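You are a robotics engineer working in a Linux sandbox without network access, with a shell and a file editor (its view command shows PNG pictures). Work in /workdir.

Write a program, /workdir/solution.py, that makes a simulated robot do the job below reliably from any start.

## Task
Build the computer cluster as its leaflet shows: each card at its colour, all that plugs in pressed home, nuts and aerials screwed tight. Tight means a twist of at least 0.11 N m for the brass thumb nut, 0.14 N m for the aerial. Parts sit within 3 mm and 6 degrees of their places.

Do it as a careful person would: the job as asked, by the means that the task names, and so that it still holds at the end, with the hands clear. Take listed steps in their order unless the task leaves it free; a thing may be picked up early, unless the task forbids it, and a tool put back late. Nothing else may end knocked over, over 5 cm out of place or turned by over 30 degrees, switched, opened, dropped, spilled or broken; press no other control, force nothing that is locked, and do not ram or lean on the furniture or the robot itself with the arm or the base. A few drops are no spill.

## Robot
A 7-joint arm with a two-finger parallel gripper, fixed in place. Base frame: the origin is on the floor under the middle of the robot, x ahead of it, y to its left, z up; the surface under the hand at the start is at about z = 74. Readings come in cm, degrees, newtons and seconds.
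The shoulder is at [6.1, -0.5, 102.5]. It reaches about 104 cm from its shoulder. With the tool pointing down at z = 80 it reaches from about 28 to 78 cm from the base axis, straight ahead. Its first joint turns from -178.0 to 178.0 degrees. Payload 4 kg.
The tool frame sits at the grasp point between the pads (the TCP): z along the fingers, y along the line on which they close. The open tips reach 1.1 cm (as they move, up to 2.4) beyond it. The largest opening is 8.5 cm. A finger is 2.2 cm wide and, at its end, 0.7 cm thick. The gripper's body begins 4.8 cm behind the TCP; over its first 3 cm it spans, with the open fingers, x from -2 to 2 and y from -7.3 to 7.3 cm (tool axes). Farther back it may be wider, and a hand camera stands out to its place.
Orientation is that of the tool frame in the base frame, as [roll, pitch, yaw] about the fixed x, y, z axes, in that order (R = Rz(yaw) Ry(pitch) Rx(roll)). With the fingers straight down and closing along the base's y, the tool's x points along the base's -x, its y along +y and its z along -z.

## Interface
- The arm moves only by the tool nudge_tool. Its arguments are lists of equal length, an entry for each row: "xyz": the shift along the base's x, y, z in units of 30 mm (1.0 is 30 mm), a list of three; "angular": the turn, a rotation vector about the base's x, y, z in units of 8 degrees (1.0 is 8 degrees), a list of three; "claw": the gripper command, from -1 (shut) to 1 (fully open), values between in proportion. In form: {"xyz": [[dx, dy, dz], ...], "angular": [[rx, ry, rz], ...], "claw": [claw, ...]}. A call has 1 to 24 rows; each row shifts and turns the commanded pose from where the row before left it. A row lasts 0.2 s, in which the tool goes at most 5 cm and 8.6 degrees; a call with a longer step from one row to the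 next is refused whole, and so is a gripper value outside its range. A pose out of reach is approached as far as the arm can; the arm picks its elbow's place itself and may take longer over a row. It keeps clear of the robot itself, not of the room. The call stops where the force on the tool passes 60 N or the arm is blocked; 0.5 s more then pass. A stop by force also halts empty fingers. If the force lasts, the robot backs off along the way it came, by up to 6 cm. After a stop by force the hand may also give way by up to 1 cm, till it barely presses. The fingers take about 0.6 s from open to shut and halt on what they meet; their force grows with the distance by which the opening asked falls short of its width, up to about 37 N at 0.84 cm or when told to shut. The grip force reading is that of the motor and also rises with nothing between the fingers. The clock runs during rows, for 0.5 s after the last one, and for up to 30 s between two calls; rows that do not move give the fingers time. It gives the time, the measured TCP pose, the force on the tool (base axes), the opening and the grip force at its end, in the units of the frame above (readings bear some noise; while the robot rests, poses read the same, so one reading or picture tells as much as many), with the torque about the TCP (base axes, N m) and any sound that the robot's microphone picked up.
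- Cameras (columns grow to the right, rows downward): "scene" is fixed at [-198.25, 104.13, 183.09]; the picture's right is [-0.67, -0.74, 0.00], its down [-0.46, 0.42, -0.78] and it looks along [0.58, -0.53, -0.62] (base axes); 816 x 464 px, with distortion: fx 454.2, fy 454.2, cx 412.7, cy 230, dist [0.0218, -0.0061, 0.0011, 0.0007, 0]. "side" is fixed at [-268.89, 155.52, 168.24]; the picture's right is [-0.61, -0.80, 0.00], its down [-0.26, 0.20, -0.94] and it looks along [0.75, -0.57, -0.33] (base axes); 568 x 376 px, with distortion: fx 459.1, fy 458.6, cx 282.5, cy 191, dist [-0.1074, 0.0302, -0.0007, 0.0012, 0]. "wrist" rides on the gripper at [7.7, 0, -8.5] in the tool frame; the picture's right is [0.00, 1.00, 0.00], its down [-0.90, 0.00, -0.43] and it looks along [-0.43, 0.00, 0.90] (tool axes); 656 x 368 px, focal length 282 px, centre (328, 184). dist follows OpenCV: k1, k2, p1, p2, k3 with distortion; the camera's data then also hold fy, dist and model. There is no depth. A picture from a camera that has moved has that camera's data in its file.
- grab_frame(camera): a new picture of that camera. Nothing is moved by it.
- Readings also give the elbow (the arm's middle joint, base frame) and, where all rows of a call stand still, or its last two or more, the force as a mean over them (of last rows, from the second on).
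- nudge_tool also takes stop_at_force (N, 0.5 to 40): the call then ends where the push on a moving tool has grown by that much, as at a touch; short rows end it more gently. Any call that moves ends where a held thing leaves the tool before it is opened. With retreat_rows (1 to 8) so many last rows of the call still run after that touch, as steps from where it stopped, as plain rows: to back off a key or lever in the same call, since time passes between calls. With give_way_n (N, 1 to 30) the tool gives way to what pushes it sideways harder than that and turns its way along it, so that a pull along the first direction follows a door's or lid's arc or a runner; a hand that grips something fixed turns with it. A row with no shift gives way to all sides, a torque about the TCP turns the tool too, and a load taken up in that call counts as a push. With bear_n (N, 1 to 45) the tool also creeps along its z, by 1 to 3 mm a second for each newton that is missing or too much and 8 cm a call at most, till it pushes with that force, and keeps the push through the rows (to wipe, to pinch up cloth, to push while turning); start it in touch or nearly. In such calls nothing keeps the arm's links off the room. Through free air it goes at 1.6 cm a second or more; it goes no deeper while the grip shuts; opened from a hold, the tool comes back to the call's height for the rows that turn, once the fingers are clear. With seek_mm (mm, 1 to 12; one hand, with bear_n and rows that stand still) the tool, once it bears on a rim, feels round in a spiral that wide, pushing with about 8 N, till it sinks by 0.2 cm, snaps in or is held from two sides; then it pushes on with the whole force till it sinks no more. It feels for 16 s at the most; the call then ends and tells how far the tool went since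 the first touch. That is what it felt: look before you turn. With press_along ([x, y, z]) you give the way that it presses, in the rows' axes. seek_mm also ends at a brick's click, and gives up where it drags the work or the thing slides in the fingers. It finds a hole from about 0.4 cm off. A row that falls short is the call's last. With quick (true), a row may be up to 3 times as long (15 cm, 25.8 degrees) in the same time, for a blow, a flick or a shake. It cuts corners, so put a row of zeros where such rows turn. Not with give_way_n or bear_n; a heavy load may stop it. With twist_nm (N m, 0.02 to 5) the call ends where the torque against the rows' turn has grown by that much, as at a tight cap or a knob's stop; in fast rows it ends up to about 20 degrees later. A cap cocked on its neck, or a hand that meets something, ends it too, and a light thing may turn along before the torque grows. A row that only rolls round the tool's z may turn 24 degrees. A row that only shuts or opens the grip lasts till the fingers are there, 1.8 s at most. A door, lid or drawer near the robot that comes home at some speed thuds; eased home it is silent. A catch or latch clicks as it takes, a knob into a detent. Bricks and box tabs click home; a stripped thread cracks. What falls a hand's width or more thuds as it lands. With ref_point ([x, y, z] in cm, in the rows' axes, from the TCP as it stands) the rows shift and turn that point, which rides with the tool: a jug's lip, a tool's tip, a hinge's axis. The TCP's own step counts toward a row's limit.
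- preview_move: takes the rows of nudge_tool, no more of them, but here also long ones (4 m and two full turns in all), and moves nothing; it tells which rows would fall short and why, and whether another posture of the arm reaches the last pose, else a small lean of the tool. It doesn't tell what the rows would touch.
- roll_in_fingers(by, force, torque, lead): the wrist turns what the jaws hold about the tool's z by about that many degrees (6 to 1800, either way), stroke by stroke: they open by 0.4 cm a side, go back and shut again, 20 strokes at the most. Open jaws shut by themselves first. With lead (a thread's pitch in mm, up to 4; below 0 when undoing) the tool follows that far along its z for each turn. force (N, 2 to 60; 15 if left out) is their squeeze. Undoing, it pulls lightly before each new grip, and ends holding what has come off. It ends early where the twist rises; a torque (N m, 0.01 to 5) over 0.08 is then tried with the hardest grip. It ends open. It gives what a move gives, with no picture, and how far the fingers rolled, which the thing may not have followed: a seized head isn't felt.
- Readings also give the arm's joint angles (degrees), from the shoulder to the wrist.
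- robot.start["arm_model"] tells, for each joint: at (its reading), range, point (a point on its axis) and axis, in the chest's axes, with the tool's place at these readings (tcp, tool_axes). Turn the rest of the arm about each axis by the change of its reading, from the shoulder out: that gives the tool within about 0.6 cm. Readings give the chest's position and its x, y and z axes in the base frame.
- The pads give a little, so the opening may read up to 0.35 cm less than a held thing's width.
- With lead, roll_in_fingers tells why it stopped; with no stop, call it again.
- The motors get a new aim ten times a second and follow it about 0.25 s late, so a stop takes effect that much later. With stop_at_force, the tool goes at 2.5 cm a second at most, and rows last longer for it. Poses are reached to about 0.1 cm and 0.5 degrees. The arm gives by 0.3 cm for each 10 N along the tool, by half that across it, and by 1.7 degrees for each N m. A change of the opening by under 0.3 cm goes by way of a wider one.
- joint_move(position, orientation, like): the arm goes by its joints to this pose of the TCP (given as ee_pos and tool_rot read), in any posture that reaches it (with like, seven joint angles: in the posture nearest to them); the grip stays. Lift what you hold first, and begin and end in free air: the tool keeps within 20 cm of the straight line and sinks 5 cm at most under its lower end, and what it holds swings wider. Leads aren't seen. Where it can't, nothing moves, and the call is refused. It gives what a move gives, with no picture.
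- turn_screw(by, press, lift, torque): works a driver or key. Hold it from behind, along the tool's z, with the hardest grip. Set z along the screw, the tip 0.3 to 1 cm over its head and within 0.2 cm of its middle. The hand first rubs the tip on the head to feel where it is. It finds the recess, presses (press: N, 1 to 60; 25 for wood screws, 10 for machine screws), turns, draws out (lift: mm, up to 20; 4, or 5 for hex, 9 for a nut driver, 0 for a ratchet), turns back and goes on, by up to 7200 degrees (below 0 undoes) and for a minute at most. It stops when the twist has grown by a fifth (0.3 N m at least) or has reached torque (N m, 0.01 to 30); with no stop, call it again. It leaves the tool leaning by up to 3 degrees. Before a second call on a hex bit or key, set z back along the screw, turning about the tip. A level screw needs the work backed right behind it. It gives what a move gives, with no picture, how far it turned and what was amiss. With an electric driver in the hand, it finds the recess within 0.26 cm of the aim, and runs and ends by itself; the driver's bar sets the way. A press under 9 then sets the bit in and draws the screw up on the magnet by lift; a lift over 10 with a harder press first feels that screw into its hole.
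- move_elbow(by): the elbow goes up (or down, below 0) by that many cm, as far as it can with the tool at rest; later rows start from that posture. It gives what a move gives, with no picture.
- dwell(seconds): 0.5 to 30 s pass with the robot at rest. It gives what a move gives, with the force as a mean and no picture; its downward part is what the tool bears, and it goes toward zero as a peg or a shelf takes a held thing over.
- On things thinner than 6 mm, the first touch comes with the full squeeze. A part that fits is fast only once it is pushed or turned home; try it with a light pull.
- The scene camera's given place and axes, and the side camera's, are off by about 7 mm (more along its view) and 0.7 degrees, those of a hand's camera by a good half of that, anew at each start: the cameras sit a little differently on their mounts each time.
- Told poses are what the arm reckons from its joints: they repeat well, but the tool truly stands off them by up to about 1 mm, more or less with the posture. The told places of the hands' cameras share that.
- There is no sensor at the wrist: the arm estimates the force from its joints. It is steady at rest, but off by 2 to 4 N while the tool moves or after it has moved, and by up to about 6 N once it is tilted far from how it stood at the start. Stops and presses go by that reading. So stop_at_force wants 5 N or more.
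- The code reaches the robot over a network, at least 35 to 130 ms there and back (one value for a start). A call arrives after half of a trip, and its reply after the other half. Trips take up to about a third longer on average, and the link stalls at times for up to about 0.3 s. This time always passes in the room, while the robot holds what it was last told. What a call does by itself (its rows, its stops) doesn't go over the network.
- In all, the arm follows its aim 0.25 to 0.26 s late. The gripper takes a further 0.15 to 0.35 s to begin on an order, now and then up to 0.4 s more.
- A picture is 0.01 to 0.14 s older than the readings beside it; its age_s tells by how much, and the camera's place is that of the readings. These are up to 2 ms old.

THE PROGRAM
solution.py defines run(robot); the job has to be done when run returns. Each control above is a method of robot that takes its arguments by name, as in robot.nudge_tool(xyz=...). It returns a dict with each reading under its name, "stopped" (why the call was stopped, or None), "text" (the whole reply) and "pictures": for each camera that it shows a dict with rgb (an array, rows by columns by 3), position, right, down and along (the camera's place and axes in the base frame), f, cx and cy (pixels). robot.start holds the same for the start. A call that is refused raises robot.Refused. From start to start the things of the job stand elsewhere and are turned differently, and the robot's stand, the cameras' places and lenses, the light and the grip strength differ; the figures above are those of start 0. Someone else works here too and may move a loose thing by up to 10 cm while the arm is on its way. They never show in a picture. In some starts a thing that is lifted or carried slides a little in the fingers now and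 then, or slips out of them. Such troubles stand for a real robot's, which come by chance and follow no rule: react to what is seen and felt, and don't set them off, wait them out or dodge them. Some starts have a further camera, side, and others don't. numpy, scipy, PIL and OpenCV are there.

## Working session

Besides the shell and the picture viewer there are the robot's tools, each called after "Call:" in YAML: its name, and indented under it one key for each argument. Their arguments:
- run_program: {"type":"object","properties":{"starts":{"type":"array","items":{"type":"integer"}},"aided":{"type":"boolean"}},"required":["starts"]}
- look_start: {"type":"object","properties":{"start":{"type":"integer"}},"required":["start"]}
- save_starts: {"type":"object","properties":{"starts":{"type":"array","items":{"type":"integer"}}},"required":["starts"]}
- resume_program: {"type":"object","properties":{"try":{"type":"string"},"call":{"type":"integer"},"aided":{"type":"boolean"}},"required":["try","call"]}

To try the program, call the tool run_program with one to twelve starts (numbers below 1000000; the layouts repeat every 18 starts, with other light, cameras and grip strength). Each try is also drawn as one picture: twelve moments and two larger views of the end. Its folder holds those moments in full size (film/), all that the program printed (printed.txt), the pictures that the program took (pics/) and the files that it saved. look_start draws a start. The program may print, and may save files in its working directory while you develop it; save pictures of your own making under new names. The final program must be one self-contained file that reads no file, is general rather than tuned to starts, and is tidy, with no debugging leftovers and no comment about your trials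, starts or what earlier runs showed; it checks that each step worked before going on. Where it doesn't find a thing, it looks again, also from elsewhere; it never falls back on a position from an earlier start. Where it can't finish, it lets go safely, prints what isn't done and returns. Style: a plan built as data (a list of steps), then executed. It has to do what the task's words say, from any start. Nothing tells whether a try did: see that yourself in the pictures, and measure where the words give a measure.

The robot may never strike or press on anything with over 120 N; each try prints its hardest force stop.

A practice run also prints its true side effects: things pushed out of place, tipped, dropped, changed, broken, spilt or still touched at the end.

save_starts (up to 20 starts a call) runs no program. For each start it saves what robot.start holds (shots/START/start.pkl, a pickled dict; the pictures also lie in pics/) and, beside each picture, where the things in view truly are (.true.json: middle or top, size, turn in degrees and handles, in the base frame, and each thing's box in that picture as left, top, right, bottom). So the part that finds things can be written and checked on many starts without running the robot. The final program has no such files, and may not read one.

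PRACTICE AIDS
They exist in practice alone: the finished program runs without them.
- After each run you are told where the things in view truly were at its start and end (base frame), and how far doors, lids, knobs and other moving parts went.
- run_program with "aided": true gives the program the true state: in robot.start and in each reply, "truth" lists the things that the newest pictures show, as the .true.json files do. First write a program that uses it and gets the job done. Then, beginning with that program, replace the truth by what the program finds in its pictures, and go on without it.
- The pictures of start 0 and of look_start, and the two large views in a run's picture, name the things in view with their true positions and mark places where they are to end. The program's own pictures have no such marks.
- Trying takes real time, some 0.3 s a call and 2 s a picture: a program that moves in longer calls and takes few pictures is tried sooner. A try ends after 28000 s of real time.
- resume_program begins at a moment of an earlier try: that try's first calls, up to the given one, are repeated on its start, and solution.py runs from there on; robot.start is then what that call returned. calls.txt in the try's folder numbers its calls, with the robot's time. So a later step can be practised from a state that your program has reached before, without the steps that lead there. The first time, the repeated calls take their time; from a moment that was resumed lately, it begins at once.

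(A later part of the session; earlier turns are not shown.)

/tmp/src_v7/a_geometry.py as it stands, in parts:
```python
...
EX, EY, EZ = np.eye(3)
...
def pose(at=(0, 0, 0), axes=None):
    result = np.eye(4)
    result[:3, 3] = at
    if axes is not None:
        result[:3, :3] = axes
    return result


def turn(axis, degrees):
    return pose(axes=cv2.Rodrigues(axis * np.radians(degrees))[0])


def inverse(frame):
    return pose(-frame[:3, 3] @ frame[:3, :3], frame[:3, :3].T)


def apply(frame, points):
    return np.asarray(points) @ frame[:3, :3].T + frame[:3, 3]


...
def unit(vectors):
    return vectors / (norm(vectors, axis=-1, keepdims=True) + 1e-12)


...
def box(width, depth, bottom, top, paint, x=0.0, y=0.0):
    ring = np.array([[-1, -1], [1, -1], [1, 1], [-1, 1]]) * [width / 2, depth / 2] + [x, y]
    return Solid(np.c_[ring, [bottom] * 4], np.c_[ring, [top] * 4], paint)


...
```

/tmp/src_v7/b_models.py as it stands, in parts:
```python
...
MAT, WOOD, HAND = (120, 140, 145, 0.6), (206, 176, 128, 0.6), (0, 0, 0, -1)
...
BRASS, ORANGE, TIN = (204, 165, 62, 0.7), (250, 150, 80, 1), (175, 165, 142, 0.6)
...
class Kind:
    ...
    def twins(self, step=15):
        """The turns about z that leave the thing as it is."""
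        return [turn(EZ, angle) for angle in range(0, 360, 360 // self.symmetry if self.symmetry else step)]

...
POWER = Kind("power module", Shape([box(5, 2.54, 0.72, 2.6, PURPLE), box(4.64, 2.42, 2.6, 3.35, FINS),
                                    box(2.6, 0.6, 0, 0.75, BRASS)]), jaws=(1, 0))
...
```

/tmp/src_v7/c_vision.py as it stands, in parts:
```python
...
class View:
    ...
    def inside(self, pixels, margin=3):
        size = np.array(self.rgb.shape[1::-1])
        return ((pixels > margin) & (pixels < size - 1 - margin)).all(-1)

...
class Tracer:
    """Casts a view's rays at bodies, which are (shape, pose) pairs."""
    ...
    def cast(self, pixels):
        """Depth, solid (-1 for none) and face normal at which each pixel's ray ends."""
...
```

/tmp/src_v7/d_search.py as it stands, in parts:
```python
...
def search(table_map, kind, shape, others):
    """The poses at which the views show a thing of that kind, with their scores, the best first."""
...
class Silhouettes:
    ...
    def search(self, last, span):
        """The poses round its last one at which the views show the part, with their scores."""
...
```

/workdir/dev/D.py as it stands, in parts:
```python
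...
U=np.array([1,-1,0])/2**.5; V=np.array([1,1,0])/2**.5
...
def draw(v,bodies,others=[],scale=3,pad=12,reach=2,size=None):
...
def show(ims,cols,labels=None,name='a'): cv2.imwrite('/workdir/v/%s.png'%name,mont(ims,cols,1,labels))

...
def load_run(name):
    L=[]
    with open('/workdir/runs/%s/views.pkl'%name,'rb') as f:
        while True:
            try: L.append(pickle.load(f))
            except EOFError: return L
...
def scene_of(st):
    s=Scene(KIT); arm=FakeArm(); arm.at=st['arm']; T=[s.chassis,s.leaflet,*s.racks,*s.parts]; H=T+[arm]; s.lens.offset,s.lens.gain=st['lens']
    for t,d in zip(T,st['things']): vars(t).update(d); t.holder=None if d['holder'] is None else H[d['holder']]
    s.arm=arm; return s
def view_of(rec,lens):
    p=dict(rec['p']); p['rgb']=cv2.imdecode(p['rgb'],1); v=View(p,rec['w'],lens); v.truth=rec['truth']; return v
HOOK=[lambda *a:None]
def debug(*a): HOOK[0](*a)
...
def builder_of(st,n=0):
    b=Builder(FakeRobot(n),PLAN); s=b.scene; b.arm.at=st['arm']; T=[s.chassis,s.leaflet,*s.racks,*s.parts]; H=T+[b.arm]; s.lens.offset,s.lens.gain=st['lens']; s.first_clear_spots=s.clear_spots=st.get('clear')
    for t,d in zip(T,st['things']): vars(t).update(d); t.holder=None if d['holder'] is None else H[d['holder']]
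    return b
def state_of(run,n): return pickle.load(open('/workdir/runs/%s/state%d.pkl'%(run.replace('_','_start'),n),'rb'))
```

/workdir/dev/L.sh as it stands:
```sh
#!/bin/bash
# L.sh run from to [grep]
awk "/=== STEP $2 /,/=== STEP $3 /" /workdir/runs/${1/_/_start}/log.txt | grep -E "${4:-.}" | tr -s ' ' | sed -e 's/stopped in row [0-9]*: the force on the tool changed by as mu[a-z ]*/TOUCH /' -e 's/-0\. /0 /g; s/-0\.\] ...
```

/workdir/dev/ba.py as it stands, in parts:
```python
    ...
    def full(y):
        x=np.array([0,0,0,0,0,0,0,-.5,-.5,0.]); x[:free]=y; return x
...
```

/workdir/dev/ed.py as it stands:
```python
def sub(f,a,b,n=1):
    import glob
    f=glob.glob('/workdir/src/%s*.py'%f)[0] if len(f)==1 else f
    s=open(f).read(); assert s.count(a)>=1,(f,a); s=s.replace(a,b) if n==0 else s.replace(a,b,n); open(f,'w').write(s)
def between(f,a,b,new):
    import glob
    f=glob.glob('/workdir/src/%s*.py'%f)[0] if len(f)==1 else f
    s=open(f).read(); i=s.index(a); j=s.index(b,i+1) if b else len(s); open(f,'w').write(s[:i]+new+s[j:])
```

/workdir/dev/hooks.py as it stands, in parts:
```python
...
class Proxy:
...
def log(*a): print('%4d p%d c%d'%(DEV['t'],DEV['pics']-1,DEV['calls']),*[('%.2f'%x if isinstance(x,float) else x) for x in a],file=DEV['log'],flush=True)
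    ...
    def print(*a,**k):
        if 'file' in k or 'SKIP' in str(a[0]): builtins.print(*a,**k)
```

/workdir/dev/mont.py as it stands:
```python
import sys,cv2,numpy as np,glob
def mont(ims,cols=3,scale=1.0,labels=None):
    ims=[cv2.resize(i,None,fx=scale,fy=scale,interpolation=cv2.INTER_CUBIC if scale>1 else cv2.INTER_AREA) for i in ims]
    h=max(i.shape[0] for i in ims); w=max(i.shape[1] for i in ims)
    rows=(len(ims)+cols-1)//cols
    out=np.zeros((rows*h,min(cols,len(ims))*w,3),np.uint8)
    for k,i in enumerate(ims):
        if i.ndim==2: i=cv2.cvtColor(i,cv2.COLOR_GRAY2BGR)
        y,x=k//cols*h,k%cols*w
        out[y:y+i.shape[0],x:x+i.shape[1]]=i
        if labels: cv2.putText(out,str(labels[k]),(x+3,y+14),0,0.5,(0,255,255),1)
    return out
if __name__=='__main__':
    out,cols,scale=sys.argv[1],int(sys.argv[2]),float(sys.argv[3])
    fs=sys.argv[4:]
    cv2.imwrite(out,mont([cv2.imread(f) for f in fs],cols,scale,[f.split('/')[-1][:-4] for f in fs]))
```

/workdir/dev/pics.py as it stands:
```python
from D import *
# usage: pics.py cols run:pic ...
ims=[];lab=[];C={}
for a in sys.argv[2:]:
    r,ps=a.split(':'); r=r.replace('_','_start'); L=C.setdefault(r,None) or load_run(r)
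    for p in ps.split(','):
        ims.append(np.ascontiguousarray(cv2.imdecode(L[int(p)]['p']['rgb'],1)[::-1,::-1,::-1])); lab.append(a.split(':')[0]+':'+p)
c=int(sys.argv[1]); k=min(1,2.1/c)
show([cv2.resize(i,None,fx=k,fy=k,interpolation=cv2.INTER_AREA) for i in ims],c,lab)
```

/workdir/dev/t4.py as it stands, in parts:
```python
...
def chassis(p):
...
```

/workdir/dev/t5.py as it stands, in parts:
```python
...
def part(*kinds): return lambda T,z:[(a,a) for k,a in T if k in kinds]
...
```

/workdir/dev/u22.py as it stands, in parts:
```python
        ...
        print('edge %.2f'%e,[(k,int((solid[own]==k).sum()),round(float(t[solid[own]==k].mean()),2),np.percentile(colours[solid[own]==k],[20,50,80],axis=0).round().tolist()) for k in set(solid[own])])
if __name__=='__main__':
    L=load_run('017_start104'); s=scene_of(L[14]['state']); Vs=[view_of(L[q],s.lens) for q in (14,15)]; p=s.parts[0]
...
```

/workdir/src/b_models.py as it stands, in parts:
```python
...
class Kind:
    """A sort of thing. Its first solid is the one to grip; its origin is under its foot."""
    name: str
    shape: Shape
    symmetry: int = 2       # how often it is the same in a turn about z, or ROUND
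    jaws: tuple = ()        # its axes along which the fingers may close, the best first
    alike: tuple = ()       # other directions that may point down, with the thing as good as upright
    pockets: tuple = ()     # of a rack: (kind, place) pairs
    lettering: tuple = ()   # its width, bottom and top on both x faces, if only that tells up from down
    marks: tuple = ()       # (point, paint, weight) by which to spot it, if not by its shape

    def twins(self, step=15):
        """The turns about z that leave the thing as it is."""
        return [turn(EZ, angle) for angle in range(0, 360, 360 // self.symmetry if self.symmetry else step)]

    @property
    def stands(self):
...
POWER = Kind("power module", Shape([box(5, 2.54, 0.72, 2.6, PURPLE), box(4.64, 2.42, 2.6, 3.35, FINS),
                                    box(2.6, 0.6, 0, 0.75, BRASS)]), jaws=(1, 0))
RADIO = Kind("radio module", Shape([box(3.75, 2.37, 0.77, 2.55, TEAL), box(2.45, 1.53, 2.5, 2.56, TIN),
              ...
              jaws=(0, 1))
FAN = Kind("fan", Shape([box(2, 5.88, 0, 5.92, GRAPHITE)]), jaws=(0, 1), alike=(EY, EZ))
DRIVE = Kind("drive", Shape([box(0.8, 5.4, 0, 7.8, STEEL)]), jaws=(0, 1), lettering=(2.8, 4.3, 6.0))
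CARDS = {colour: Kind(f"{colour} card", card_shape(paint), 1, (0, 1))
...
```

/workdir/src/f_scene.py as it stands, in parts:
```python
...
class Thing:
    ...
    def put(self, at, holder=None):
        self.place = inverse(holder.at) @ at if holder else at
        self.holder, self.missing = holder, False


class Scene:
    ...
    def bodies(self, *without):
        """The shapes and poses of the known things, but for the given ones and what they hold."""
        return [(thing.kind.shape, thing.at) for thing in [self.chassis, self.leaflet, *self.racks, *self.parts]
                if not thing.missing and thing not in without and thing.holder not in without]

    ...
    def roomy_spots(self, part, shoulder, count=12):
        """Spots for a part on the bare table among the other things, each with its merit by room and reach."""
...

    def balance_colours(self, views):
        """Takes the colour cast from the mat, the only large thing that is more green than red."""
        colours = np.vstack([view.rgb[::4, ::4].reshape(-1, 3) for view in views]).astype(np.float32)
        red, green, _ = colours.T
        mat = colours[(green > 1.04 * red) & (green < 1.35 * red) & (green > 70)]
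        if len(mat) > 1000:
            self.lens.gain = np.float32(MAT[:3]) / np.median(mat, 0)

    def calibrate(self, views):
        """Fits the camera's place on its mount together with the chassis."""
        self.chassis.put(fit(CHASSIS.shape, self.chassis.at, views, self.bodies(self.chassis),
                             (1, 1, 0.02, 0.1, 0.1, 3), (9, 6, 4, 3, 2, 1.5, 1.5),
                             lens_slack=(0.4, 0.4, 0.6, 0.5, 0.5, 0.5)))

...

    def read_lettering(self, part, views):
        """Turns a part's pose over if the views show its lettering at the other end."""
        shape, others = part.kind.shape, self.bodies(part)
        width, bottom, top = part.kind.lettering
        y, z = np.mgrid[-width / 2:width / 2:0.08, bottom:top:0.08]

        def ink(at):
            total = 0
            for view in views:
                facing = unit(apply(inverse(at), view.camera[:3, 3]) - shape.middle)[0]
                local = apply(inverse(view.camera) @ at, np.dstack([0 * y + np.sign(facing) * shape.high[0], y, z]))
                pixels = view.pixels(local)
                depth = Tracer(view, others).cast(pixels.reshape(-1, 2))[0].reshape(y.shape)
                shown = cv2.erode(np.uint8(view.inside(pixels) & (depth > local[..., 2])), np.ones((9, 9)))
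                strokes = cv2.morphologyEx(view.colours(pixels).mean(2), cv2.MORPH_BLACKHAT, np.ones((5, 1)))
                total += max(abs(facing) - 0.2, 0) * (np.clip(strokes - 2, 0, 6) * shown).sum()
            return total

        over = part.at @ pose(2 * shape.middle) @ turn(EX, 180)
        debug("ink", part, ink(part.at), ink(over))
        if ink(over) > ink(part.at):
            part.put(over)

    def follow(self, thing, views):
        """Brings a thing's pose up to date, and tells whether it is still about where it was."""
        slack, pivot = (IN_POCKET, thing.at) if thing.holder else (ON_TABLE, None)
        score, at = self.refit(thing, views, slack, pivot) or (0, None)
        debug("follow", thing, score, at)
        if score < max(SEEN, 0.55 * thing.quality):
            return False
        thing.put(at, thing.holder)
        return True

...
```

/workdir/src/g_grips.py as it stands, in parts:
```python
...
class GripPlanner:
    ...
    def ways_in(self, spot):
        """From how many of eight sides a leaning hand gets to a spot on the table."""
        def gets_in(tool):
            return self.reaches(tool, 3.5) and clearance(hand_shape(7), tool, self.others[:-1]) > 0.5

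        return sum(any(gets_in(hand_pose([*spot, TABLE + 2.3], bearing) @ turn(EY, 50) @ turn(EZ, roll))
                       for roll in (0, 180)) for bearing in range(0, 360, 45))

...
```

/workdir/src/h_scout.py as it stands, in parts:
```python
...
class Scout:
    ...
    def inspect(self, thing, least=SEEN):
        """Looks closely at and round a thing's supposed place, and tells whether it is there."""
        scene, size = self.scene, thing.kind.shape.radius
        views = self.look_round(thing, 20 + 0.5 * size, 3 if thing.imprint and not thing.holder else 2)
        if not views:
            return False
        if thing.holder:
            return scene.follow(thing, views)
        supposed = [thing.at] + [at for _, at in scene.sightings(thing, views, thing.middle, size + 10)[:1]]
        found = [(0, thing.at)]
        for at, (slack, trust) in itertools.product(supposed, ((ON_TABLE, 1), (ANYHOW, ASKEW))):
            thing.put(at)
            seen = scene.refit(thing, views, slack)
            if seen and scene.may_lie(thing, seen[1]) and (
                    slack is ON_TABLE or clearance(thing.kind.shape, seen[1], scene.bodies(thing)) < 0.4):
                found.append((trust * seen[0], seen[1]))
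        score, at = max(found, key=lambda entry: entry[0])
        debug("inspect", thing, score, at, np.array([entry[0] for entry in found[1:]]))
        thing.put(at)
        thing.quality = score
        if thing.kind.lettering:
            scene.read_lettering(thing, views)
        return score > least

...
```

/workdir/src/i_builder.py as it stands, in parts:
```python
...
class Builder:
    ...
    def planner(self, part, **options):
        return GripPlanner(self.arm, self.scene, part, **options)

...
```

```bash
cd /workdir/dev; cat > w3.py <<'E'
from D import *
# w3 run step pic partindex : top view map with spots
def topmap(b,part,spots=()):
    s=b.scene; c=s.chassis.middle; K=8; im=np.full((560,900,3),40,np.uint8)
    def px(p): p=np.asarray(p)[...,:2]-c[:2]; return np.int32(np.stack([450+K*p@U[:2],300-K*p@V[:2]],-1))
    sp,room=s.clear_spots
    for q in px(sp[room>0]): cv2.circle(im,tuple(q.tolist()),4,(110,100,80),-1)
    for sh,at in s.bodies():
        for co in apply(at,sh.corners): cv2.polylines(im,[cv2.convexHull(px(co))],True,(255,255,255),1)
    for (m,q,w) in spots: cv2.putText(im,'%.1f/%d'%(m,w),tuple(px(q).tolist()),0,.45,(0,255,255),1); cv2.circle(im,tuple(px(q).tolist()),3,(0,0,255),-1)
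    for r in (40,60,78): cv2.circle(im,tuple(px(b.arm.shoulder).tolist()),r*K,(0,120,0),1)
    return im
if __name__=='__main__':
  ims=[]
  for a in sys.argv[1:]:
    r,n,p,k=a.split(':'); L=load_run(r.replace('_','_start')); st=L[int(p)]['state']; st['clear']=state_of(r,int(n))['clear']; b=builder_of(st,int(r[4:])); part=b.scene.parts[int(k)]
    pl=b.planner(part); ims.append(topmap(b,part,[(m,q,pl.ways_in(q)) for m,q in b.scene.roomy_spots(part,b.arm.shoulder)]))
  show(ims,2)
E
./L.sh 019_122 0 1 "plan|SETB|inspect|!|gripped" | cut -c1-150 | head -60; python w3.py 019_121:8:99:8 019_122:0:60:0
```

```text
 79 p15 inspect power module .29 at [74.66 5. 75.68] [0 0. 1.] d [0 0 0.] [0 0 -.2] ERR [.06 -.1 -.02] yaw-2 tilt0/0 [.29 .29]
 79 p15 plan power module cost 2.60 w2.5 grip [0. 0. 1.66] lean0 roll122 open4.3 c0.20 | lean0 roll85 open3.0 c1.09 goal [33.23 31.92]
 93 p16 gripped power module 2.54 2.59
 95 p17 SETBACK power module it cannot be put there as it is held
 95 p17 ! nudge_tool - stopped in row 1: the held thing left the tool; the commande [74.57, 5.08, 80.99] [.7, -1.1, .8] .00
 135 p26 inspect power module .37 at [76.33 6.27 75.27] [0 1. 0.] d [0 0 0.] [0 0 -.1] ERR [.13 -.03 -.03] yaw1 tilt90/90 [.29 .37]
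 183 p38 inspect power module .37 at [76.29 6.25 75.27] [0 1. 0] d [0 0 0] [0 0 0] ERR [.09 -.05 -.03] yaw0 tilt90/90 [.28 .37]
 225 p47 inspect power module .33 at [76.36 6.29 75.27] [0 1. 0] d [.01 .01 0] [0. 0 .1] ERR [.16 -.01 -.03] yaw0 tilt90/90 [.32 .33]
 225 p47 plan power module cost 5.61 w5.0 grip [0. -.35 1.31] lean45 roll40 open6.8 c1.67 | lean45 roll73 open6.8 c1.72 [0. 0. 1.] [54.39 43.33]
 247 p48 gripped power module 5.00 5.18
 281 p54 inspect power module .29 at [54.48 43.39 75.67] [0. 0 -1.] d [.01 0 0] [0 0. -.1] [.25 .29]
 281 p54 plan power module cost 4.47 w2.5 grip [-.6 0 2.26] lean45 roll2 open4.3 c1.65 | lean45 roll73 open4.3 c1.72 [1. 0. 0.] [53.21 44.51]
 309 p55 gripped power module 2.54 2.59
 341 p61 inspect power module .41 at [54.35 43.25 76.75] [-1. 0 0.] d [0. 0. 0.] [0. 0 .2] ERR [.05 -.15 .15] yaw-51 tilt90/90 [.41]
 341 p61 plan power module cost 4.46 w2.5 grip [1.05 0 1.48] lean45 roll73 open4.3 c1.71 | lean45 roll5 open4.3 c1.65 [0. 0. 1.] [54.39 43.33]
 359 p62 gripped power module 2.54 2.59
 366 p63 ! nudge_tool - stopped in row 17: the held thing left the tool; the command [53.69, 43.31, 88.67] [.4, -.2, .7] .00
 366 p63 SETBACK power module stopped in row 17: the held thing left the tool; the commanded pose is now the measured one
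 407 p72 inspect power module .43 at [60.28 29.77 75.56] [0. -.85 .53] d [0. 0 0] [0. 0 -.1] ERR [.08 -.13 -.04] yaw0 tilt58/57 [.41 .37 .43 .37]
 407 p72 plan power module ROUGH cost 1.63 w3.4 grip [-.4 .27 1.84] lean9 roll101 open4.2 c0.65 - -
 426 p73 gripped power module 3.45 2.91
 453 p77 inspect power module .45 at [54.45 44.2 75.27] [0. 1. 0] d [.01 0 0.] [0 0 -.1] ERR [.05 -.1 -.03] yaw-0 tilt90/90 [.23 .45]
 453 p77 plan power module cost 5.59 w5.0 grip [0. -.35 1.31] lean45 roll2 open6.8 c1.65 | lean45 roll73 open6.8 c1.72 [0. 0. 1.] [54.39 43.33]
 474 p78 gripped power module 5.00 5.18
 503 p84 inspect power module .43 at [54.52 43.27 75.67] [0 0 1.] d [0 0 0] [0 0 0.] ERR [.12 -.13 -.03] yaw0 tilt0/0 [.43 .43]
 503 p84 plan power module cost 2.40 w2.5 grip [0. 0. 1.66] lean0 roll3 open4.3 c0.00 | lean0 roll85 open3.0 c1.09 goal [33.23 31.92]
 523 p85 gripped power module 2.54 2.59
 526 p86 ! nudge_tool thud stopped in row 4: the held thing left the tool; the commande [54.41, 43.35, 91.06] [.0, -2.3, -1.2] .00
 526 p86 SETBACK power module stopped in row 4: the held thing left the tool; the commanded pose is now the measured one
 527 p86 ! nudge_tool - stopped in row 1: the held thing left the tool; the commande [54.41, 43.35, 91.08] [.1, -2.4, -1.2] .00
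 567 p95 inspect power module .34 at [57.17 37.62 75.67] [0. 0 -1.] d [0. 0. 0] [0 0 0] ERR [.07 -.08 -.03] yaw0 tilt180/180 [.34 .34]
 614 p107 inspect power module .37 at [57.19 37.59 75.67] [0. 0 -1.] d [0. 0 0] [0 0 0] ERR [.09 -.11 -.03] yaw-0 tilt180/180 [.27 .37]
 655 p116 inspect power module .38 at [57.2 37.55 75.67] [0 0. -1.] d [0. 0. -.01] [0. 0. 0] ERR [.1 -.15 -.03] yaw0 tilt180/180 [.38 .38]
 655 p116 plan power module cost 5.82 w2.5 grip [.75 0 1.88] lean30 roll11 open3.3 c1.08 | lean60 roll69 open4.3 c3.00 [1. 0. 0.] [53.21 44.51]
 684 p117 gripped power module 2.54 2.59
 712 p123 inspect power module .37 at [54.39 43.49 76.78] [-1. 0 .01] d [.03 .01 0] [0. 0 .8] ERR [.19 -.01 .18] yaw-9 tilt90/90 [.37]
 712 p123 plan power module cost 4.45 w2.5 grip [1.05 0 1.48] lean45 roll72 open4.3 c1.70 | lean45 roll5 open4.3 c1.65 [0. 0. 1.] [54.39 43.33]
 730 p124 gripped power module 2.54 2.59
 759 p130 inspect power module .31 at [54.62 43.45 75.67] [0 0. -1.] d [.02 -.01 0] [0. 0. -.2] [.16 .31]
 759 p130 plan power module cost 4.47 w2.5 grip [-.6 0 2.26] lean45 roll4 open4.3 c1.65 | lean45 roll73 open4.3 c1.72 [1. 0. 0.] [53.21 44.51]
 787 p131 gripped power module 2.54 2.59
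 814 p137 inspect power module .42 at [54.37 43.24 76.71] [-1. 0 0.] d [.01 0. 0.] [0. 0 .3] ERR [.07 -.26 .11] yaw-83 tilt90/90 [.42]
 814 p137 plan power module cost 4.47 w2.5 grip [1.05 0 1.48] lean45 roll73 open4.3 c1.72 | lean45 roll5 open4.3 c1.65 [0. 0. 1.] [54.39 43.33]
 836 p138 gripped power module 2.54 2.59
 866 p144 inspect power module .36 at [56.29 45.39 75.67] [0 0. -1.] d [0 0. 0] [0. 0. 0] ERR [.09 -.11 -.03] yaw0 tilt180/180 [.03 .36]
 866 p144 plan power module cost 4.47 w2.5 grip [-.6 0 2.26] lean45 roll5 open4.3 c1.65 | lean45 roll73 open4.3 c1.72 [1. 0. 0.] [53.21 44.51]
 894 p145 gripped power module 2.54 2.59
 923 p151 inspect power module .38 at [54.43 43.35 76.51] [1. 0. 0] d [0. 0 0.] [0. 0. .2] ERR [.23 -.15 -.09] yaw16 tilt90/90 [.38]
 923 p151 plan power module cost 4.64 w2.5 grip [-1.05 0 1.48] lean45 roll112 open4.3 c1.82 | lean45 roll74 open4.3 c1.73 [0. 0. 1.] [54.39 43.33]
 945 p152 gripped power module 2.54 2.59
 964 p155 SETBACK power module it could not be turned upright
 970 p157 inspect chassis .68 at [41.81 33.13 79.49] [0 0 1.] d [0. 0 -.01] [0 0. 0] ERR [.11 -.07 -.01] yaw-0 tilt0/0 [.68 .68]
1018 p169 inspect power module .38 at [54.34 43.34 75.67] [0 0 1.] d [0. 0. 0] [0 0. 0.] ERR [.14 -.16 -.03] yaw1 tilt0/0 [.38 .38]
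1018 p169 plan power module cost 2.50 w2.5 grip [0. 0. 1.66] lean0 roll-86 open4.3 c0.10 | lean0 roll85 open3.0 c1.09 goal [33.26 31.93]
1034 p173 inspect power module .38 at [54.32 43.32 75.68] [0 0. 1.] d [0. 0 0.] [0 0. -.1] ERR [.12 -.18 -.02] yaw-0 tilt0/0 [.38 .38]
1048 p173 gripped power module 2.54 2.59
```

View /workdir/v/a.png

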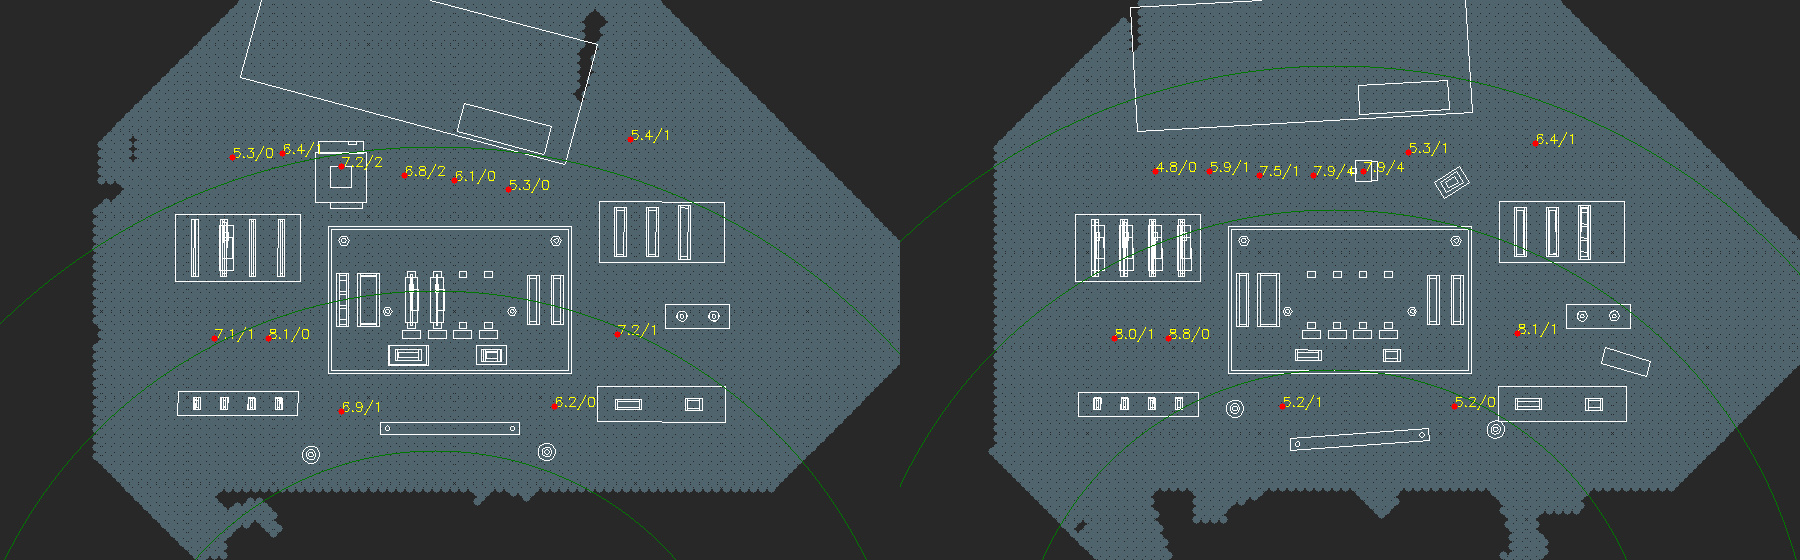

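```bash
cd /workdir/dev; python pics.py 4 019_122:49,51,52,53,125,127,128,129,139,141,142,143; ./L.sh 019_122 0 1 | awk '$1>=247 && $1<=281 || $1>=836 && $1<=866' | cut -c1-150
```

```text
 247 p48 gripped power module 5.00 5.18
 257 p50 imprint [-.04 -.6 2.] .60 .60 -.23
 257 p50 held power module .48 d [-.01 0. -.03] [-.1 -.6 0.] ERR [.12 -.1 -.08] yaw-0 tilt0/180
 263 p51 imprint [-.04 -.6 2.] .60 .60 -.23
 263 p51 held power module .40 d [0. 0. 0.] [0 0 0.] ERR [.08 -.07 -.1] yaw0 tilt0/179
 265 p51 before power module [.06 .03 1.77] ERR [.06 -.04 -.05] yaw0 tilt0/179
 281 p54 inspect power module .29 at [54.48 43.39 75.67] [0. 0 -1.] d [.01 0 0] [0 0. -.1] [.25 .29]
 281 p54 plan power module cost 4.47 w2.5 grip [-.6 0 2.26] lean45 roll2 open4.3 c1.65 | lean45 roll73 open4.3 c1.72 [1. 0. 0.] [53.21 44.51]
 836 p138 gripped power module 2.54 2.59
 843 p140 imprint [0. 0. 0.] .00 .01 .00
 843 p140 held power module .01 d [0. 0. 0.] [0. 0. 0.] ERR [-1.88 -2.12 .28] yaw-0 tilt0/178
 848 p141 imprint [0. 0. 0.] .01 .03 .00
 848 p141 held power module .00 d [0. 0. 0] [0. 0. 0] ERR [-1.86 -2.16 .24] yaw-1 tilt0/178
 849 p141 before power module [-.08 0. 1.7] ERR [-1.88 -2.18 .28] yaw-0 tilt0/179
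 866 p144 inspect power module .36 at [56.29 45.39 75.67] [0 0. -1.] d [0 0. 0] [0. 0. 0] ERR [.09 -.11 -.03] yaw0 tilt180/180 [.03 .36]
 866 p144 plan power module cost 4.47 w2.5 grip [-.6 0 2.26] lean45 roll5 open4.3 c1.65 | lean45 roll73 open4.3 c1.72 [1. 0. 0.] [53.21 44.51]
```

View /workdir/v/a.png

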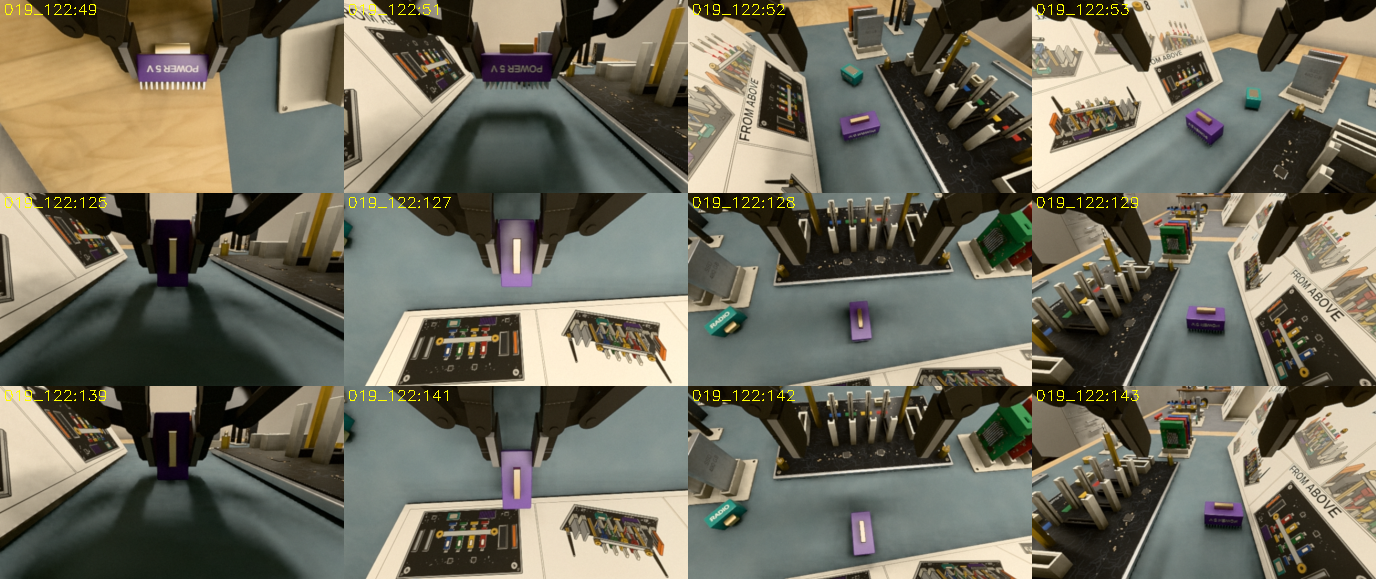

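```bash
cd /workdir/runs; grep -E "(before|inspect).*tilt" 01[6-9]*/log.txt | python3 -c "
import sys,re,collections
C=collections.Counter();B=collections.defaultdict(list)
for l in sys.stdin:
    m=re.search(r'^(\d+)_start(\d+).*? p(\d+) c\d+ (before|inspect) ([a-z ]+) .*tilt(\d+)/(\d+)',l)
    if not m: continue
    a,b=int(m[6]),int(m[7]); k=(m[5],m[4]); C[k]+=1
    if abs(a-b)>60: B[k].append('%s_%s:%s(%d/%d)'%(m[1],m[2],m[3],a,b))
for k in sorted(B): print(k,C[k],len(B[k]),B[k][:10])
"; cd ../dev; cat u23.py; sed -n '/^class Imprint/,$p' ../src/c_vision.py
```

```text
('aerial', 'inspect') 12 10 ['017_106:251(92/0)', '017_106:260(92/0)', '017_106:281(92/0)', '017_106:285(92/0)', '017_106:301(92/0)', '017_106:307(92/0)', '017_106:311(92/0)', '017_106:333(92/0)', '017_106:336(92/0)', '017_106:348(92/0)']
('boot stick', 'before') 139 1 ['017_107:297(0/179)']
('boot stick', 'inspect') 110 23 ['016_24:132(90/0)', '017_102:198(0/90)', '017_108:316(0/113)', '018_110:247(90/0)', '018_116:343(90/1)', '018_116:360(90/1)', '018_116:365(90/1)', '018_116:378(90/1)', '019_126:183(90/0)', '019_126:186(90/0)']
('drive', 'before') 70 10 ['017_104:190(1/179)', '017_104:198(0/179)', '017_104:206(0/179)', '017_104:214(0/179)', '017_104:222(0/179)', '017_104:237(0/180)', '017_104:252(0/179)', '017_105:164(0/179)', '017_105:172(0/179)', '017_105:180(0/179)']
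('drive', 'inspect') 64 25 ['017_101:80(180/114)', '017_101:86(173/0)', '017_104:179(179/0)', '017_104:194(0/180)', '017_104:202(0/180)', '017_104:210(0/180)', '017_104:218(0/180)', '017_105:168(0/180)', '017_105:176(0/180)', '018_111:80(154/27)']
('fan', 'before') 49 14 ['017_102:87(0/177)', '017_102:94(0/179)', '017_103:84(0/90)', '017_103:91(0/80)', '017_103:93(0/76)', '017_103:100(0/91)', '017_105:130(0/90)', '017_105:137(0/88)', '018_109:111(0/90)', '018_109:118(0/91)']
('fan', 'inspect') 65 7 ['017_102:90(0/180)', '017_103:87(0/90)', '017_103:96(0/90)', '017_105:133(0/90)', '017_108:82(126/11)', '017_108:85(126/11)', '018_109:114(0/90)']
('locking bar', 'before') 36 4 ['017_105:250(0/178)', '017_105:257(0/178)', '017_107:167(0/180)', '018_116:239(0/179)']
('locking bar', 'inspect') 81 7 ['017_103:186(132/0)', '017_105:225(178/0)', '017_105:253(4/176)', '017_107:149(175/4)', '017_107:170(4/175)', '018_116:208(178/0)', '018_116:235(1/178)']
('power module', 'before') 58 3 ['019_122:51(0/179)', '019_122:127(0/179)', '019_122:141(0/179)']
('thumb nut', 'inspect') 13 1 ['018_110:137(90/0)']
from D import *
C=pickle.load(open('../data/insp.pkl','rb')); R={}
for i,c in enumerate(C):
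    s=scene_of(c['state']); p=s.parts[c['k']]
    if sys.argv[1:] and p.kind.name.split()[0] not in sys.argv[1:]: continue
    Vs=[view_of(r,s.lens) for r in c['recs']]; sc=(s.refit(p,Vs,ON_TABLE) or [0])[0]
    R.setdefault(p.kind.name.split()[-1] if 'card' in p.kind.name else p.kind.name,[]).append((round(sc*100),round(c['old']*100),i))
for k,v in R.items():
    t=sorted(x for x in v if x[1]>=18); print(k,len(t),'mean %.1f/%.1f'%tuple(np.mean(t,0)[:2]),' '.join('%d/%d#%d'%x for x in t[:9]),'| low',[x[0] for x in v if x[1]<18])
class Imprint:
    """How a part looked in the fingers when they shut, to tell later how it has slid between the pads."""
    SLIDES = np.array(list(itertools.product(np.arange(-1, 26) * 0.04, np.arange(-20, 21) * 0.3, (0, 1, 2))))

    def __init__(self, view, shape, place, others):
        self.place, self.slide, tool = place, np.zeros(3), view.tool
        corners = view.project(apply(tool @ place, shape.corners)).reshape(-1, 2)
        (left, top), (right, bottom) = np.int32(corners.min(0) - 4), np.int32(corners.max(0) + 4)
        pixels = np.mgrid[left:right:max((right - left) // 12, 2), top:bottom].reshape(2, -1).T
        pixels = pixels[view.inside(pixels)]
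        tracer, depth = Tracer(view, [(shape, tool @ place)] + others), np.full(len(pixels), np.nan)
        for down in (3, -3, 0):
            casts = [tracer.cast(pixels + (aside, down)) for aside in (0, -3, 3)]
            own = np.all([(solid >= 0) & (solid < len(shape.solids)) for _, solid, _ in casts], axis=0)
            depth[own] = casts[0][0][own]
        hidden = Tracer(view, others)
        keep = np.all([hidden.cast(pixels + (0, down))[0] > depth for down in (-4, 4)], axis=0)
        self.points = apply(inverse(tool) @ view.camera, view.rays(pixels[keep]) * depth[keep, None])
        self.ridges = view.ridges[pixels[keep, 1], pixels[keep, 0]]

    def find(self, view):
        """The part's pose in the tool's frame, as a later view shows it."""
        if not len(self.points):
            return self.place
        down, angle, pivot = self.SLIDES.T
        moves = np.tile(pose(), (len(down), 1, 1))
        moves[:, :3, :3] = Rotation.from_rotvec(np.outer(angle, EY), degrees=True).as_matrix()
        moves[:, :3, 3] = np.outer(down + pivot, EZ) - pivot[:, None] * moves[:, :3, 2]
        points, scores, shifts = np.c_[self.points, np.ones(len(self.points))], [], []
        rows = view.project(apply(view.tool, self.points))[:, 1]
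        for chunk in np.array_split(inverse(view.camera) @ view.tool @ moves, 10):
            pixels = view.pixels(points @ chunk[:, :3].swapaxes(1, 2)).astype(np.float32)
            ridges = cv2.remap(view.ridges, pixels, None, cv2.INTER_LINEAR)
            scores.extend(unit(ridges - ridges.mean(1, keepdims=True)) @ unit(self.ridges - self.ridges.mean()))
            shifts.extend((rows - pixels[..., 1]) @ unit(self.ridges) ** 2)
        change = norm((self.SLIDES - self.slide) / (0.5, 5, np.inf), axis=1)
        doubt = np.where(np.abs(shifts) > 1.8, 0.15, 1)     # other light alone shifts edges by a pixel or so
        best = np.argmax(np.maximum(scores, 0.22) - doubt * (change > 0.2) - 0.04 * change)
        debug("imprint", self.SLIDES[best], scores[best], np.array(scores)[change <= 0.2].max(), shifts[best])
        self.slide = self.SLIDES[best]
        return moves[best] @ self.place
```

```bash
cd /workdir; sed -n 1,100p src/a_geometry.py; cat src/e_arm.py
```

```text
"""Builds the computer cluster as its leaflet shows.

The wrist camera is matched against solid models of the parts to find them, on the table
and in the fingers. The plan (PLAN) lists the leaflet's steps; each is carried out, checked
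by force and by sight, and tried again where it did not work. Lengths are in cm.
"""
import contextlib
import itertools
import statistics
from dataclasses import dataclass, field
from functools import cached_property, lru_cache

import cv2
import numpy as np
from scipy.linalg import block_diag
from scipy.ndimage import map_coordinates, uniform_filter
from scipy.spatial import ConvexHull, KDTree
from scipy.spatial.transform import Rotation

# ---------------------------------------------------------------- poses and solids

EX, EY, EZ = np.eye(3)
norm = np.linalg.norm
chance = np.random.default_rng(0)


def pose(at=(0, 0, 0), axes=None):
    result = np.eye(4)
    result[:3, 3] = at
    if axes is not None:
        result[:3, :3] = axes
    return result


def turn(axis, degrees):
    return pose(axes=cv2.Rodrigues(axis * np.radians(degrees))[0])


def inverse(frame):
    return pose(-frame[:3, 3] @ frame[:3, :3], frame[:3, :3].T)


def apply(frame, points):
    return np.asarray(points) @ frame[:3, :3].T + frame[:3, 3]


def moved(frame, step):
    """The frame shifted by step[:3] and turned about its origin by step[3:] (radians)."""
    return pose(frame[:3, 3] + step[:3], cv2.Rodrigues(np.array(step[3:], float))[0] @ frame[:3, :3])


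def step_between(start, end):
    """The step for which moved(start, step) is end."""
    rotation = Rotation.from_matrix(end[:3, :3] @ start[:3, :3].T)
    return np.r_[end[:3, 3] - start[:3, 3], rotation.as_rotvec()]


def apart(first, second):
    """Distance and angle (degrees) between two poses."""
    step = step_between(first, second)
    return norm(step[:3]), np.degrees(norm(step[3:]))


def raised(frame, height):
    return pose(EZ * height) @ frame


def unit(vectors):
    return vectors / (norm(vectors, axis=-1, keepdims=True) + 1e-12)


def aligned(frame, axis, target, pivot):
    """The frame turned about the pivot by the least that takes the axis to the target."""
    rotation = Rotation.align_vectors(target, axis)[0].as_matrix()
    return pose(pivot, rotation) @ pose(-pivot) @ frame


def bearing_of(vector):
    return np.degrees(np.arctan2(vector[1], vector[0]))


def beyond(corners, spots):
    """How far the spots lie outside the corners' outline, as seen from above."""
    sides = ConvexHull(corners[:, :2]).equations
    return (spots[:, :2] @ sides[:, :2].T + sides[:, 2]).max(1)


def spread_along(runs, count):
    """For points spread evenly along the runs, how far along its run each lies, and on which one."""
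    ends = np.r_[0, np.cumsum(norm(runs, axis=1))]
    share, run = np.modf(np.interp((np.arange(count) + 0.5) * ends[-1] / count, ends, np.arange(len(ends))))
    return share[:, None], run.astype(int)


class Solid:
    """A convex body between two counter-clockwise rings of corners."""

    def __init__(self, lower, upper, paint, rounded=False):
        count = len(lower)
        self.paint, self.rounded = paint, rounded

# ---------------------------------------------------------------- moving the arm

WIDEST = 8.5
TOUCH = 8       # N


class Setback(Exception):
    """Something did not work as planned; the step can be tried again."""


def hand_pose(at, bearing, swing=(0, 0, 0)):
    """Fingers down with the camera on the side of the bearing, then swung by a rotation vector."""
    return moved(turn(EZ, bearing) @ turn(EX, 180), np.r_[at, swing])


def lean_of(tool):
    return np.degrees(np.arccos(np.clip(-tool[2, 2], -1, 1)))


def withdrawn(tool, distance):
    """The tool drawn upward within the plane of its pads."""
    return pose(unit(EZ - tool[:3, 1] * tool[2, 1]) * distance) @ tool


class Arm:
    """The robot's arm and gripper, with their latest readings."""

    def __init__(self, robot):
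        self.robot = robot
        self.aperture = WIDEST
        self.latched = False    # a plug was heard to snap home, and not to pop out again
        self.bias = np.zeros(6)     # from the tool's pose as read to its pose as the camera's data tell it
        self.note(robot.start)
        model = robot.start["arm_model"]
        joints = np.array([model["point"][k] for k in (1, 3, 5)] + [model["tcp"]])
        self.upper_arm, self.forearm, self.hand_length = norm(np.diff(joints, axis=0), axis=1)
        shoulder = np.r_[model["point"][0][:2], joints[0, 2]]
        self.shoulder = robot.start["chest position"] + shoulder @ robot.start["chest axes"]

    def note(self, reply):
        axes = Rotation.from_euler("xyz", reply["tool_rot"], degrees=True).as_matrix()
        self.at = moved(pose(reply["ee_pos"], axes), self.bias)
        self.opening = reply["grip_width"]
        heard = str(reply.get("heard"))
        self.latched = (self.latched or "snap" in heard) and "pop" not in heard
        self.reply = reply
        return reply

    def agree_with(self, view):
        self.bias += 0.25 * step_between(self.at, view.tool)
        self.at = view.tool

    def call(self, control, **arguments):
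        try:
            return self.note(getattr(self.robot, control)(**arguments))
        except self.robot.Refused as refusal:
            raise Setback(str(refusal)) from refusal

    @property
    def wound_up(self):
        return abs(self.reply["joint angles"][4]) > 130

    def to_wrist(self, tool):
        return tool[:3, 3] - self.hand_length * tool[:3, 2] - self.shoulder

    def to_elbow(self, wrist):
        """From the shoulder to the elbow at its highest."""
        along = unit(wrist)
        ahead = (self.upper_arm ** 2 - self.forearm ** 2 + wrist @ wrist) / (2 * norm(wrist))
        return along * ahead + unit(EZ - along * along[2]) * np.sqrt(max(self.upper_arm ** 2 - ahead ** 2, 0))

    def attitude(self, tool):
        """The wrist's roll, and the bearing and swing with which hand_pose gives the tool."""
        swing = unit(np.array([tool[1, 2], -tool[0, 2], 0])) * np.radians(lean_of(tool))
        outward = bearing_of(self.to_wrist(tool))
        roll = (bearing_of(cv2.Rodrigues(-swing)[0] @ tool[:3, 0]) - outward + 180) % 360 - 180
        return roll, outward + roll, swing

    def spans(self, tool):
        """Whether the arm gets there neither stretched, nor upright, nor bent too far."""
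        wrist = self.to_wrist(tool)
        if not 27 < norm(wrist) < self.upper_arm + self.forearm - 1.7 or abs(bearing_of(wrist)) > 112:
            return False
        elbow = self.to_elbow(wrist)
        return elbow[:2] @ unit(wrist[:2]) > 7 and unit(wrist - elbow) @ tool[:3, 2] > -0.3

    def reaches(self, tool):
        return self.spans(tool) and abs(self.attitude(tool)[0]) < 160

    def keeps_off_walls(self, tool, centre, target):
        """Whether the hand stays near the shoulder, near the centre of the work, or about as far out as its target."""
        points = apply(tool, [(0, 0, 0), NOMINAL_MOUNT[:3, 3], -EZ * self.hand_length])
        from_shoulder, from_centre = (norm((points - origin)[:, :2], axis=1) for origin in (self.shoulder, centre))
        return ((from_shoulder < 42) | (from_centre < max(46, norm((target - centre)[:2]) + 5))).all()

    def eased(self, tool):
        """The pose, leaned outward or inward as little as the arm needs to get there."""
        across = unit(np.cross(self.to_wrist(tool), EZ))
        leaned = (moved(tool, np.r_[0, 0, 0, across * np.radians(lean * way)])
                  for lean in range(0, 45, 3) for way in (1, -1))
        return next(filter(self.spans, leaned), tool)

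    def line(self, start, end, stride):
        """Poses from start to end, turning the way round that the wrist allows."""
        first, last = (np.r_[tool[:3, 3], np.hstack(self.attitude(tool)[1:])] for tool in (start, end))
        change = last - first
        angle = abs(change[3]) + np.degrees(norm(change[4:]))
        count = int(max(norm(change[:3]) / stride, angle / 8.3)) + 1
        return [hand_pose(p[:3], p[3], p[4:]) for p in np.linspace(first, last, count + 1)]

    def nudge(self, steps=((0,) * 6,), **options):
        steps = np.array(steps, float)
        return self.call("nudge_tool", xyz=(steps[:, :3] / 3).tolist(),
                         angular=(np.degrees(steps[:, 3:]) / 8).tolist(),
                         claw=[float(2 * self.aperture / WIDEST - 1)] * len(steps), **options)

    def glide(self, *targets, stride=4.0, **options):
        """Goes through the targets in straight lines."""
        path = [self.at]
        for target in targets:
            path += self.line(path[-1], target, stride)[1:]
        steps = [step_between(*pair) for pair in itertools.pairwise(path)]
        for first in range(0, len(steps), 24):
            if self.nudge(steps[first:first + 24], **options)["stopped"]:
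                raise Setback(self.reply["stopped"])

    def creep(self, *targets):
        """Goes slowly through the targets, stops at a touch, and corrects what is left over."""
        self.glide(*targets, stride=2, stop_at_force=15)
        for within in (0.1, 0.2):
            distance, angle = apart(self.at, targets[-1])
            if distance > within or angle > 8 * within:
                self.glide(targets[-1], stop_at_force=15)
        if apart(self.at, targets[-1])[0] > 0.4:
            raise Setback("the hand fell short of its pose")

    def touch(self, target):
        """Goes gently toward the target, till it meets something."""
        steps = [step_between(*pair) for pair in itertools.pairwise(self.line(self.at, target, 0.25))]
        self.nudge(steps[:24], stop_at_force=TOUCH)

    def set_opening(self, width):
        self.aperture = min(width, WIDEST)
        self.nudge()

    def lift_elbow(self):
        sag = (self.shoulder + self.to_elbow(self.to_wrist(self.at)) - self.reply["elbow"])[2]
        if sag > 1.5:
            self.call("move_elbow", by=float(sag))

    def pose_at(self, angles):
        """The tool's pose at the given joint angles."""
        start = self.robot.start
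        model, result = start["arm_model"], pose(start["chest position"], np.transpose(start["chest axes"]))
        for point, axis, change in zip(np.array(model["point"]), np.array(model["axis"]), angles - model["at"]):
            result = result @ pose(point) @ turn(axis, change) @ pose(-point)
        return result @ pose(model["tcp"], np.transpose(model["tool_axes"]))

    def unwind(self, toward):
        """Goes by the joints, in short moves, into the plain posture with the hand held high toward a point."""
        plain = np.array([bearing_of(toward - self.shoulder), 18, 0, 65, 0, 97, 0])
        now = np.array(self.reply["joint angles"])
        for angles in np.linspace(now, plain, int(abs(plain - now).max() / 35) + 2)[1:]:
            tool = self.pose_at(angles)
            with contextlib.suppress(Setback):
                self.call("joint_move", position=tool[:3, 3].tolist(), like=angles.tolist(),
                          orientation=Rotation.from_matrix(tool[:3, :3]).as_euler("xyz", degrees=True).tolist())
```

```bash
cd /workdir/dev; cp -r ../src /tmp/src_v8; grep -h "spot leaflet" ../runs/01[6-9]*/log.txt | awk '{printf "%s ",$6}'; echo; cat > e18.py <<'E'
from ed import *
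between('f','    def balance_colours','    def calibrate','''    def balance_colours(self, views):
        """Takes the colour cast from the mat, which fills a third of the views and is the least red thing in them."""
        colours = np.vstack([view.rgb[::4, ::4].reshape(-1, 3) for view in views]).astype(np.float32)
        colours = colours[(colours[:, 1] > 60) & (colours.max(1) < 250)]
        ranked = colours[np.argsort(colours[:, 0] / colours.sum(1))]
        self.lens.gain = np.float32(MAT[:3]) / np.median(ranked[:len(ranked) * 3 // 10], 0)

''')
# strokes
sub('b','''    lettering: tuple = ()   # its width, bottom and top on both x faces, if only that tells up from down''',
        '''    strokes: tuple = ()     # (frame, width, height) of patches of lettering or fins that tell up from down''')
sub('b','''box(2.6, 0.6, 0, 0.75, BRASS)]), jaws=(1, 0))''','''box(2.6, 0.6, 0, 0.75, BRASS)]), jaws=(1, 0),
             strokes=((pose(3.35 * EZ), 4.4, 2), (pose((0, -1.21, 3)) @ turn(EX, 90), 4.4, 0.6)))''')
sub('b','''jaws=(0, 1), lettering=(2.8, 4.3, 6.0))''','''jaws=(0, 1),
             strokes=((pose((0.4, 0, 5.15)) @ turn(EZ, 90) @ turn(EX, 90), 2.8, 1.7),))''')
between('f','    def read_lettering','    def follow(','''    def tell_top_from_foot(self, part, views):
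        """Turns a part's pose over if the views show its lettering or its fins at the other end."""
        kind, others = part.kind, self.bodies(part)

        def ink(at):
            total = 0
            for view, twin, (frame, width, height) in itertools.product(views, kind.twins(), kind.strokes):
                x, y = np.mgrid[-width / 2:width / 2:0.08, -height / 2:height / 2:0.08]
                patch = inverse(view.camera) @ at @ twin @ frame
                local = apply(patch, np.dstack([x, y, 0 * x]))
                pixels = view.pixels(local)
                depth = Tracer(view, others).cast(pixels.reshape(-1, 2))[0].reshape(x.shape)
                shown = cv2.erode(np.uint8(view.inside(pixels) & (depth > local[..., 2])), np.ones((9, 9)))
                strokes = cv2.morphologyEx(view.colours(pixels).mean(2), cv2.MORPH_BLACKHAT, np.ones((5, 1)))
                total += max(-unit(patch[:3, 3]) @ patch[:3, 2] - 0.2, 0) * (np.clip(strokes - 2, 0, 6) * shown).sum()
            return total

        over = part.at @ pose(2 * kind.shape.solids[0].corners.mean(0)) @ turn(EX, 180)
        debug("ink", part, ink(part.at), ink(over))
        if ink(over) > ink(part.at):
            part.put(over)

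''')
sub('h','''        if thing.kind.lettering:
            scene.read_lettering(thing, views)
''','''        if thing.kind.strokes:
            scene.tell_top_from_foot(thing, views)
''')
E
grep -q tell_top_from_foot ../src/f_scene.py || python e18.py
cat > w4.py <<'E'
from D import *
import re
ims=[];lab=[]
for d in sorted(glob.glob('/workdir/runs/01[6789]_*')):
    if not os.path.exists(d+'/views.pkl'): continue
    r=os.path.basename(d); M=[m for l in open(d+'/log.txt') if (m:=re.search(r' p(\d+) c\d+ inspect power module ([\d.]+)',l))]
    L=load_run(r)
    for m in M:
        p=int(m[1]); s=scene_of(L[p+1]['state']); part=s.parts[0]; V=[view_of(x,s.lens) for x in L[p-(1 if p<17 else 2):p+1]]
        if part.holder or part.missing: continue
        R=[]; HOOK[0]=lambda *a:R.append(a); at=part.at; s.tell_top_from_foot(part,V)
        t='%s:%d %d/%d'%(r[-3:],p,*R[0][2:])
        if p>16 or R[0][2]<3*R[0][3]: ims.append(draw(V[0],[(POWER.shape,at)],size=(170,130))); lab.append(t)
        else: print(t,end=' ')
    del L
show(ims,9,lab)
E
python w4.py
```

```text
0.64 0.59 0.69 0.73 0.78 0.76 0.69 0.71 0.64 0.73 0.71 0.50 0.63 0.79 0.77 0.74 0.65 0.67 0.64 0.67 0.71 0.75 0.58 0.71 0.64 0.69 0.53 0.75 0.71 
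t24:15 16225/8 t29:15 16631/8 101:15 16700/29 102:15 15772/11 103:15 17132/20 105:15 15382/17 106:15 17277/23 107:15 15902/4 108:15 17525/26 109:15 13958/0 110:15 2767/208 111:15 15505/33 112:15 15730/19 114:15 15844/10 115:15 16903/13 116:15 15481/1 117:15 17210/5 119:15 16981/45 120:15 16502/1 121:15 15956/0 122:15 16945/0 123:15 15732/9 124:15 16685/8 125:15 16063/5 126:15 17034/16 127:15 17094/2 
```

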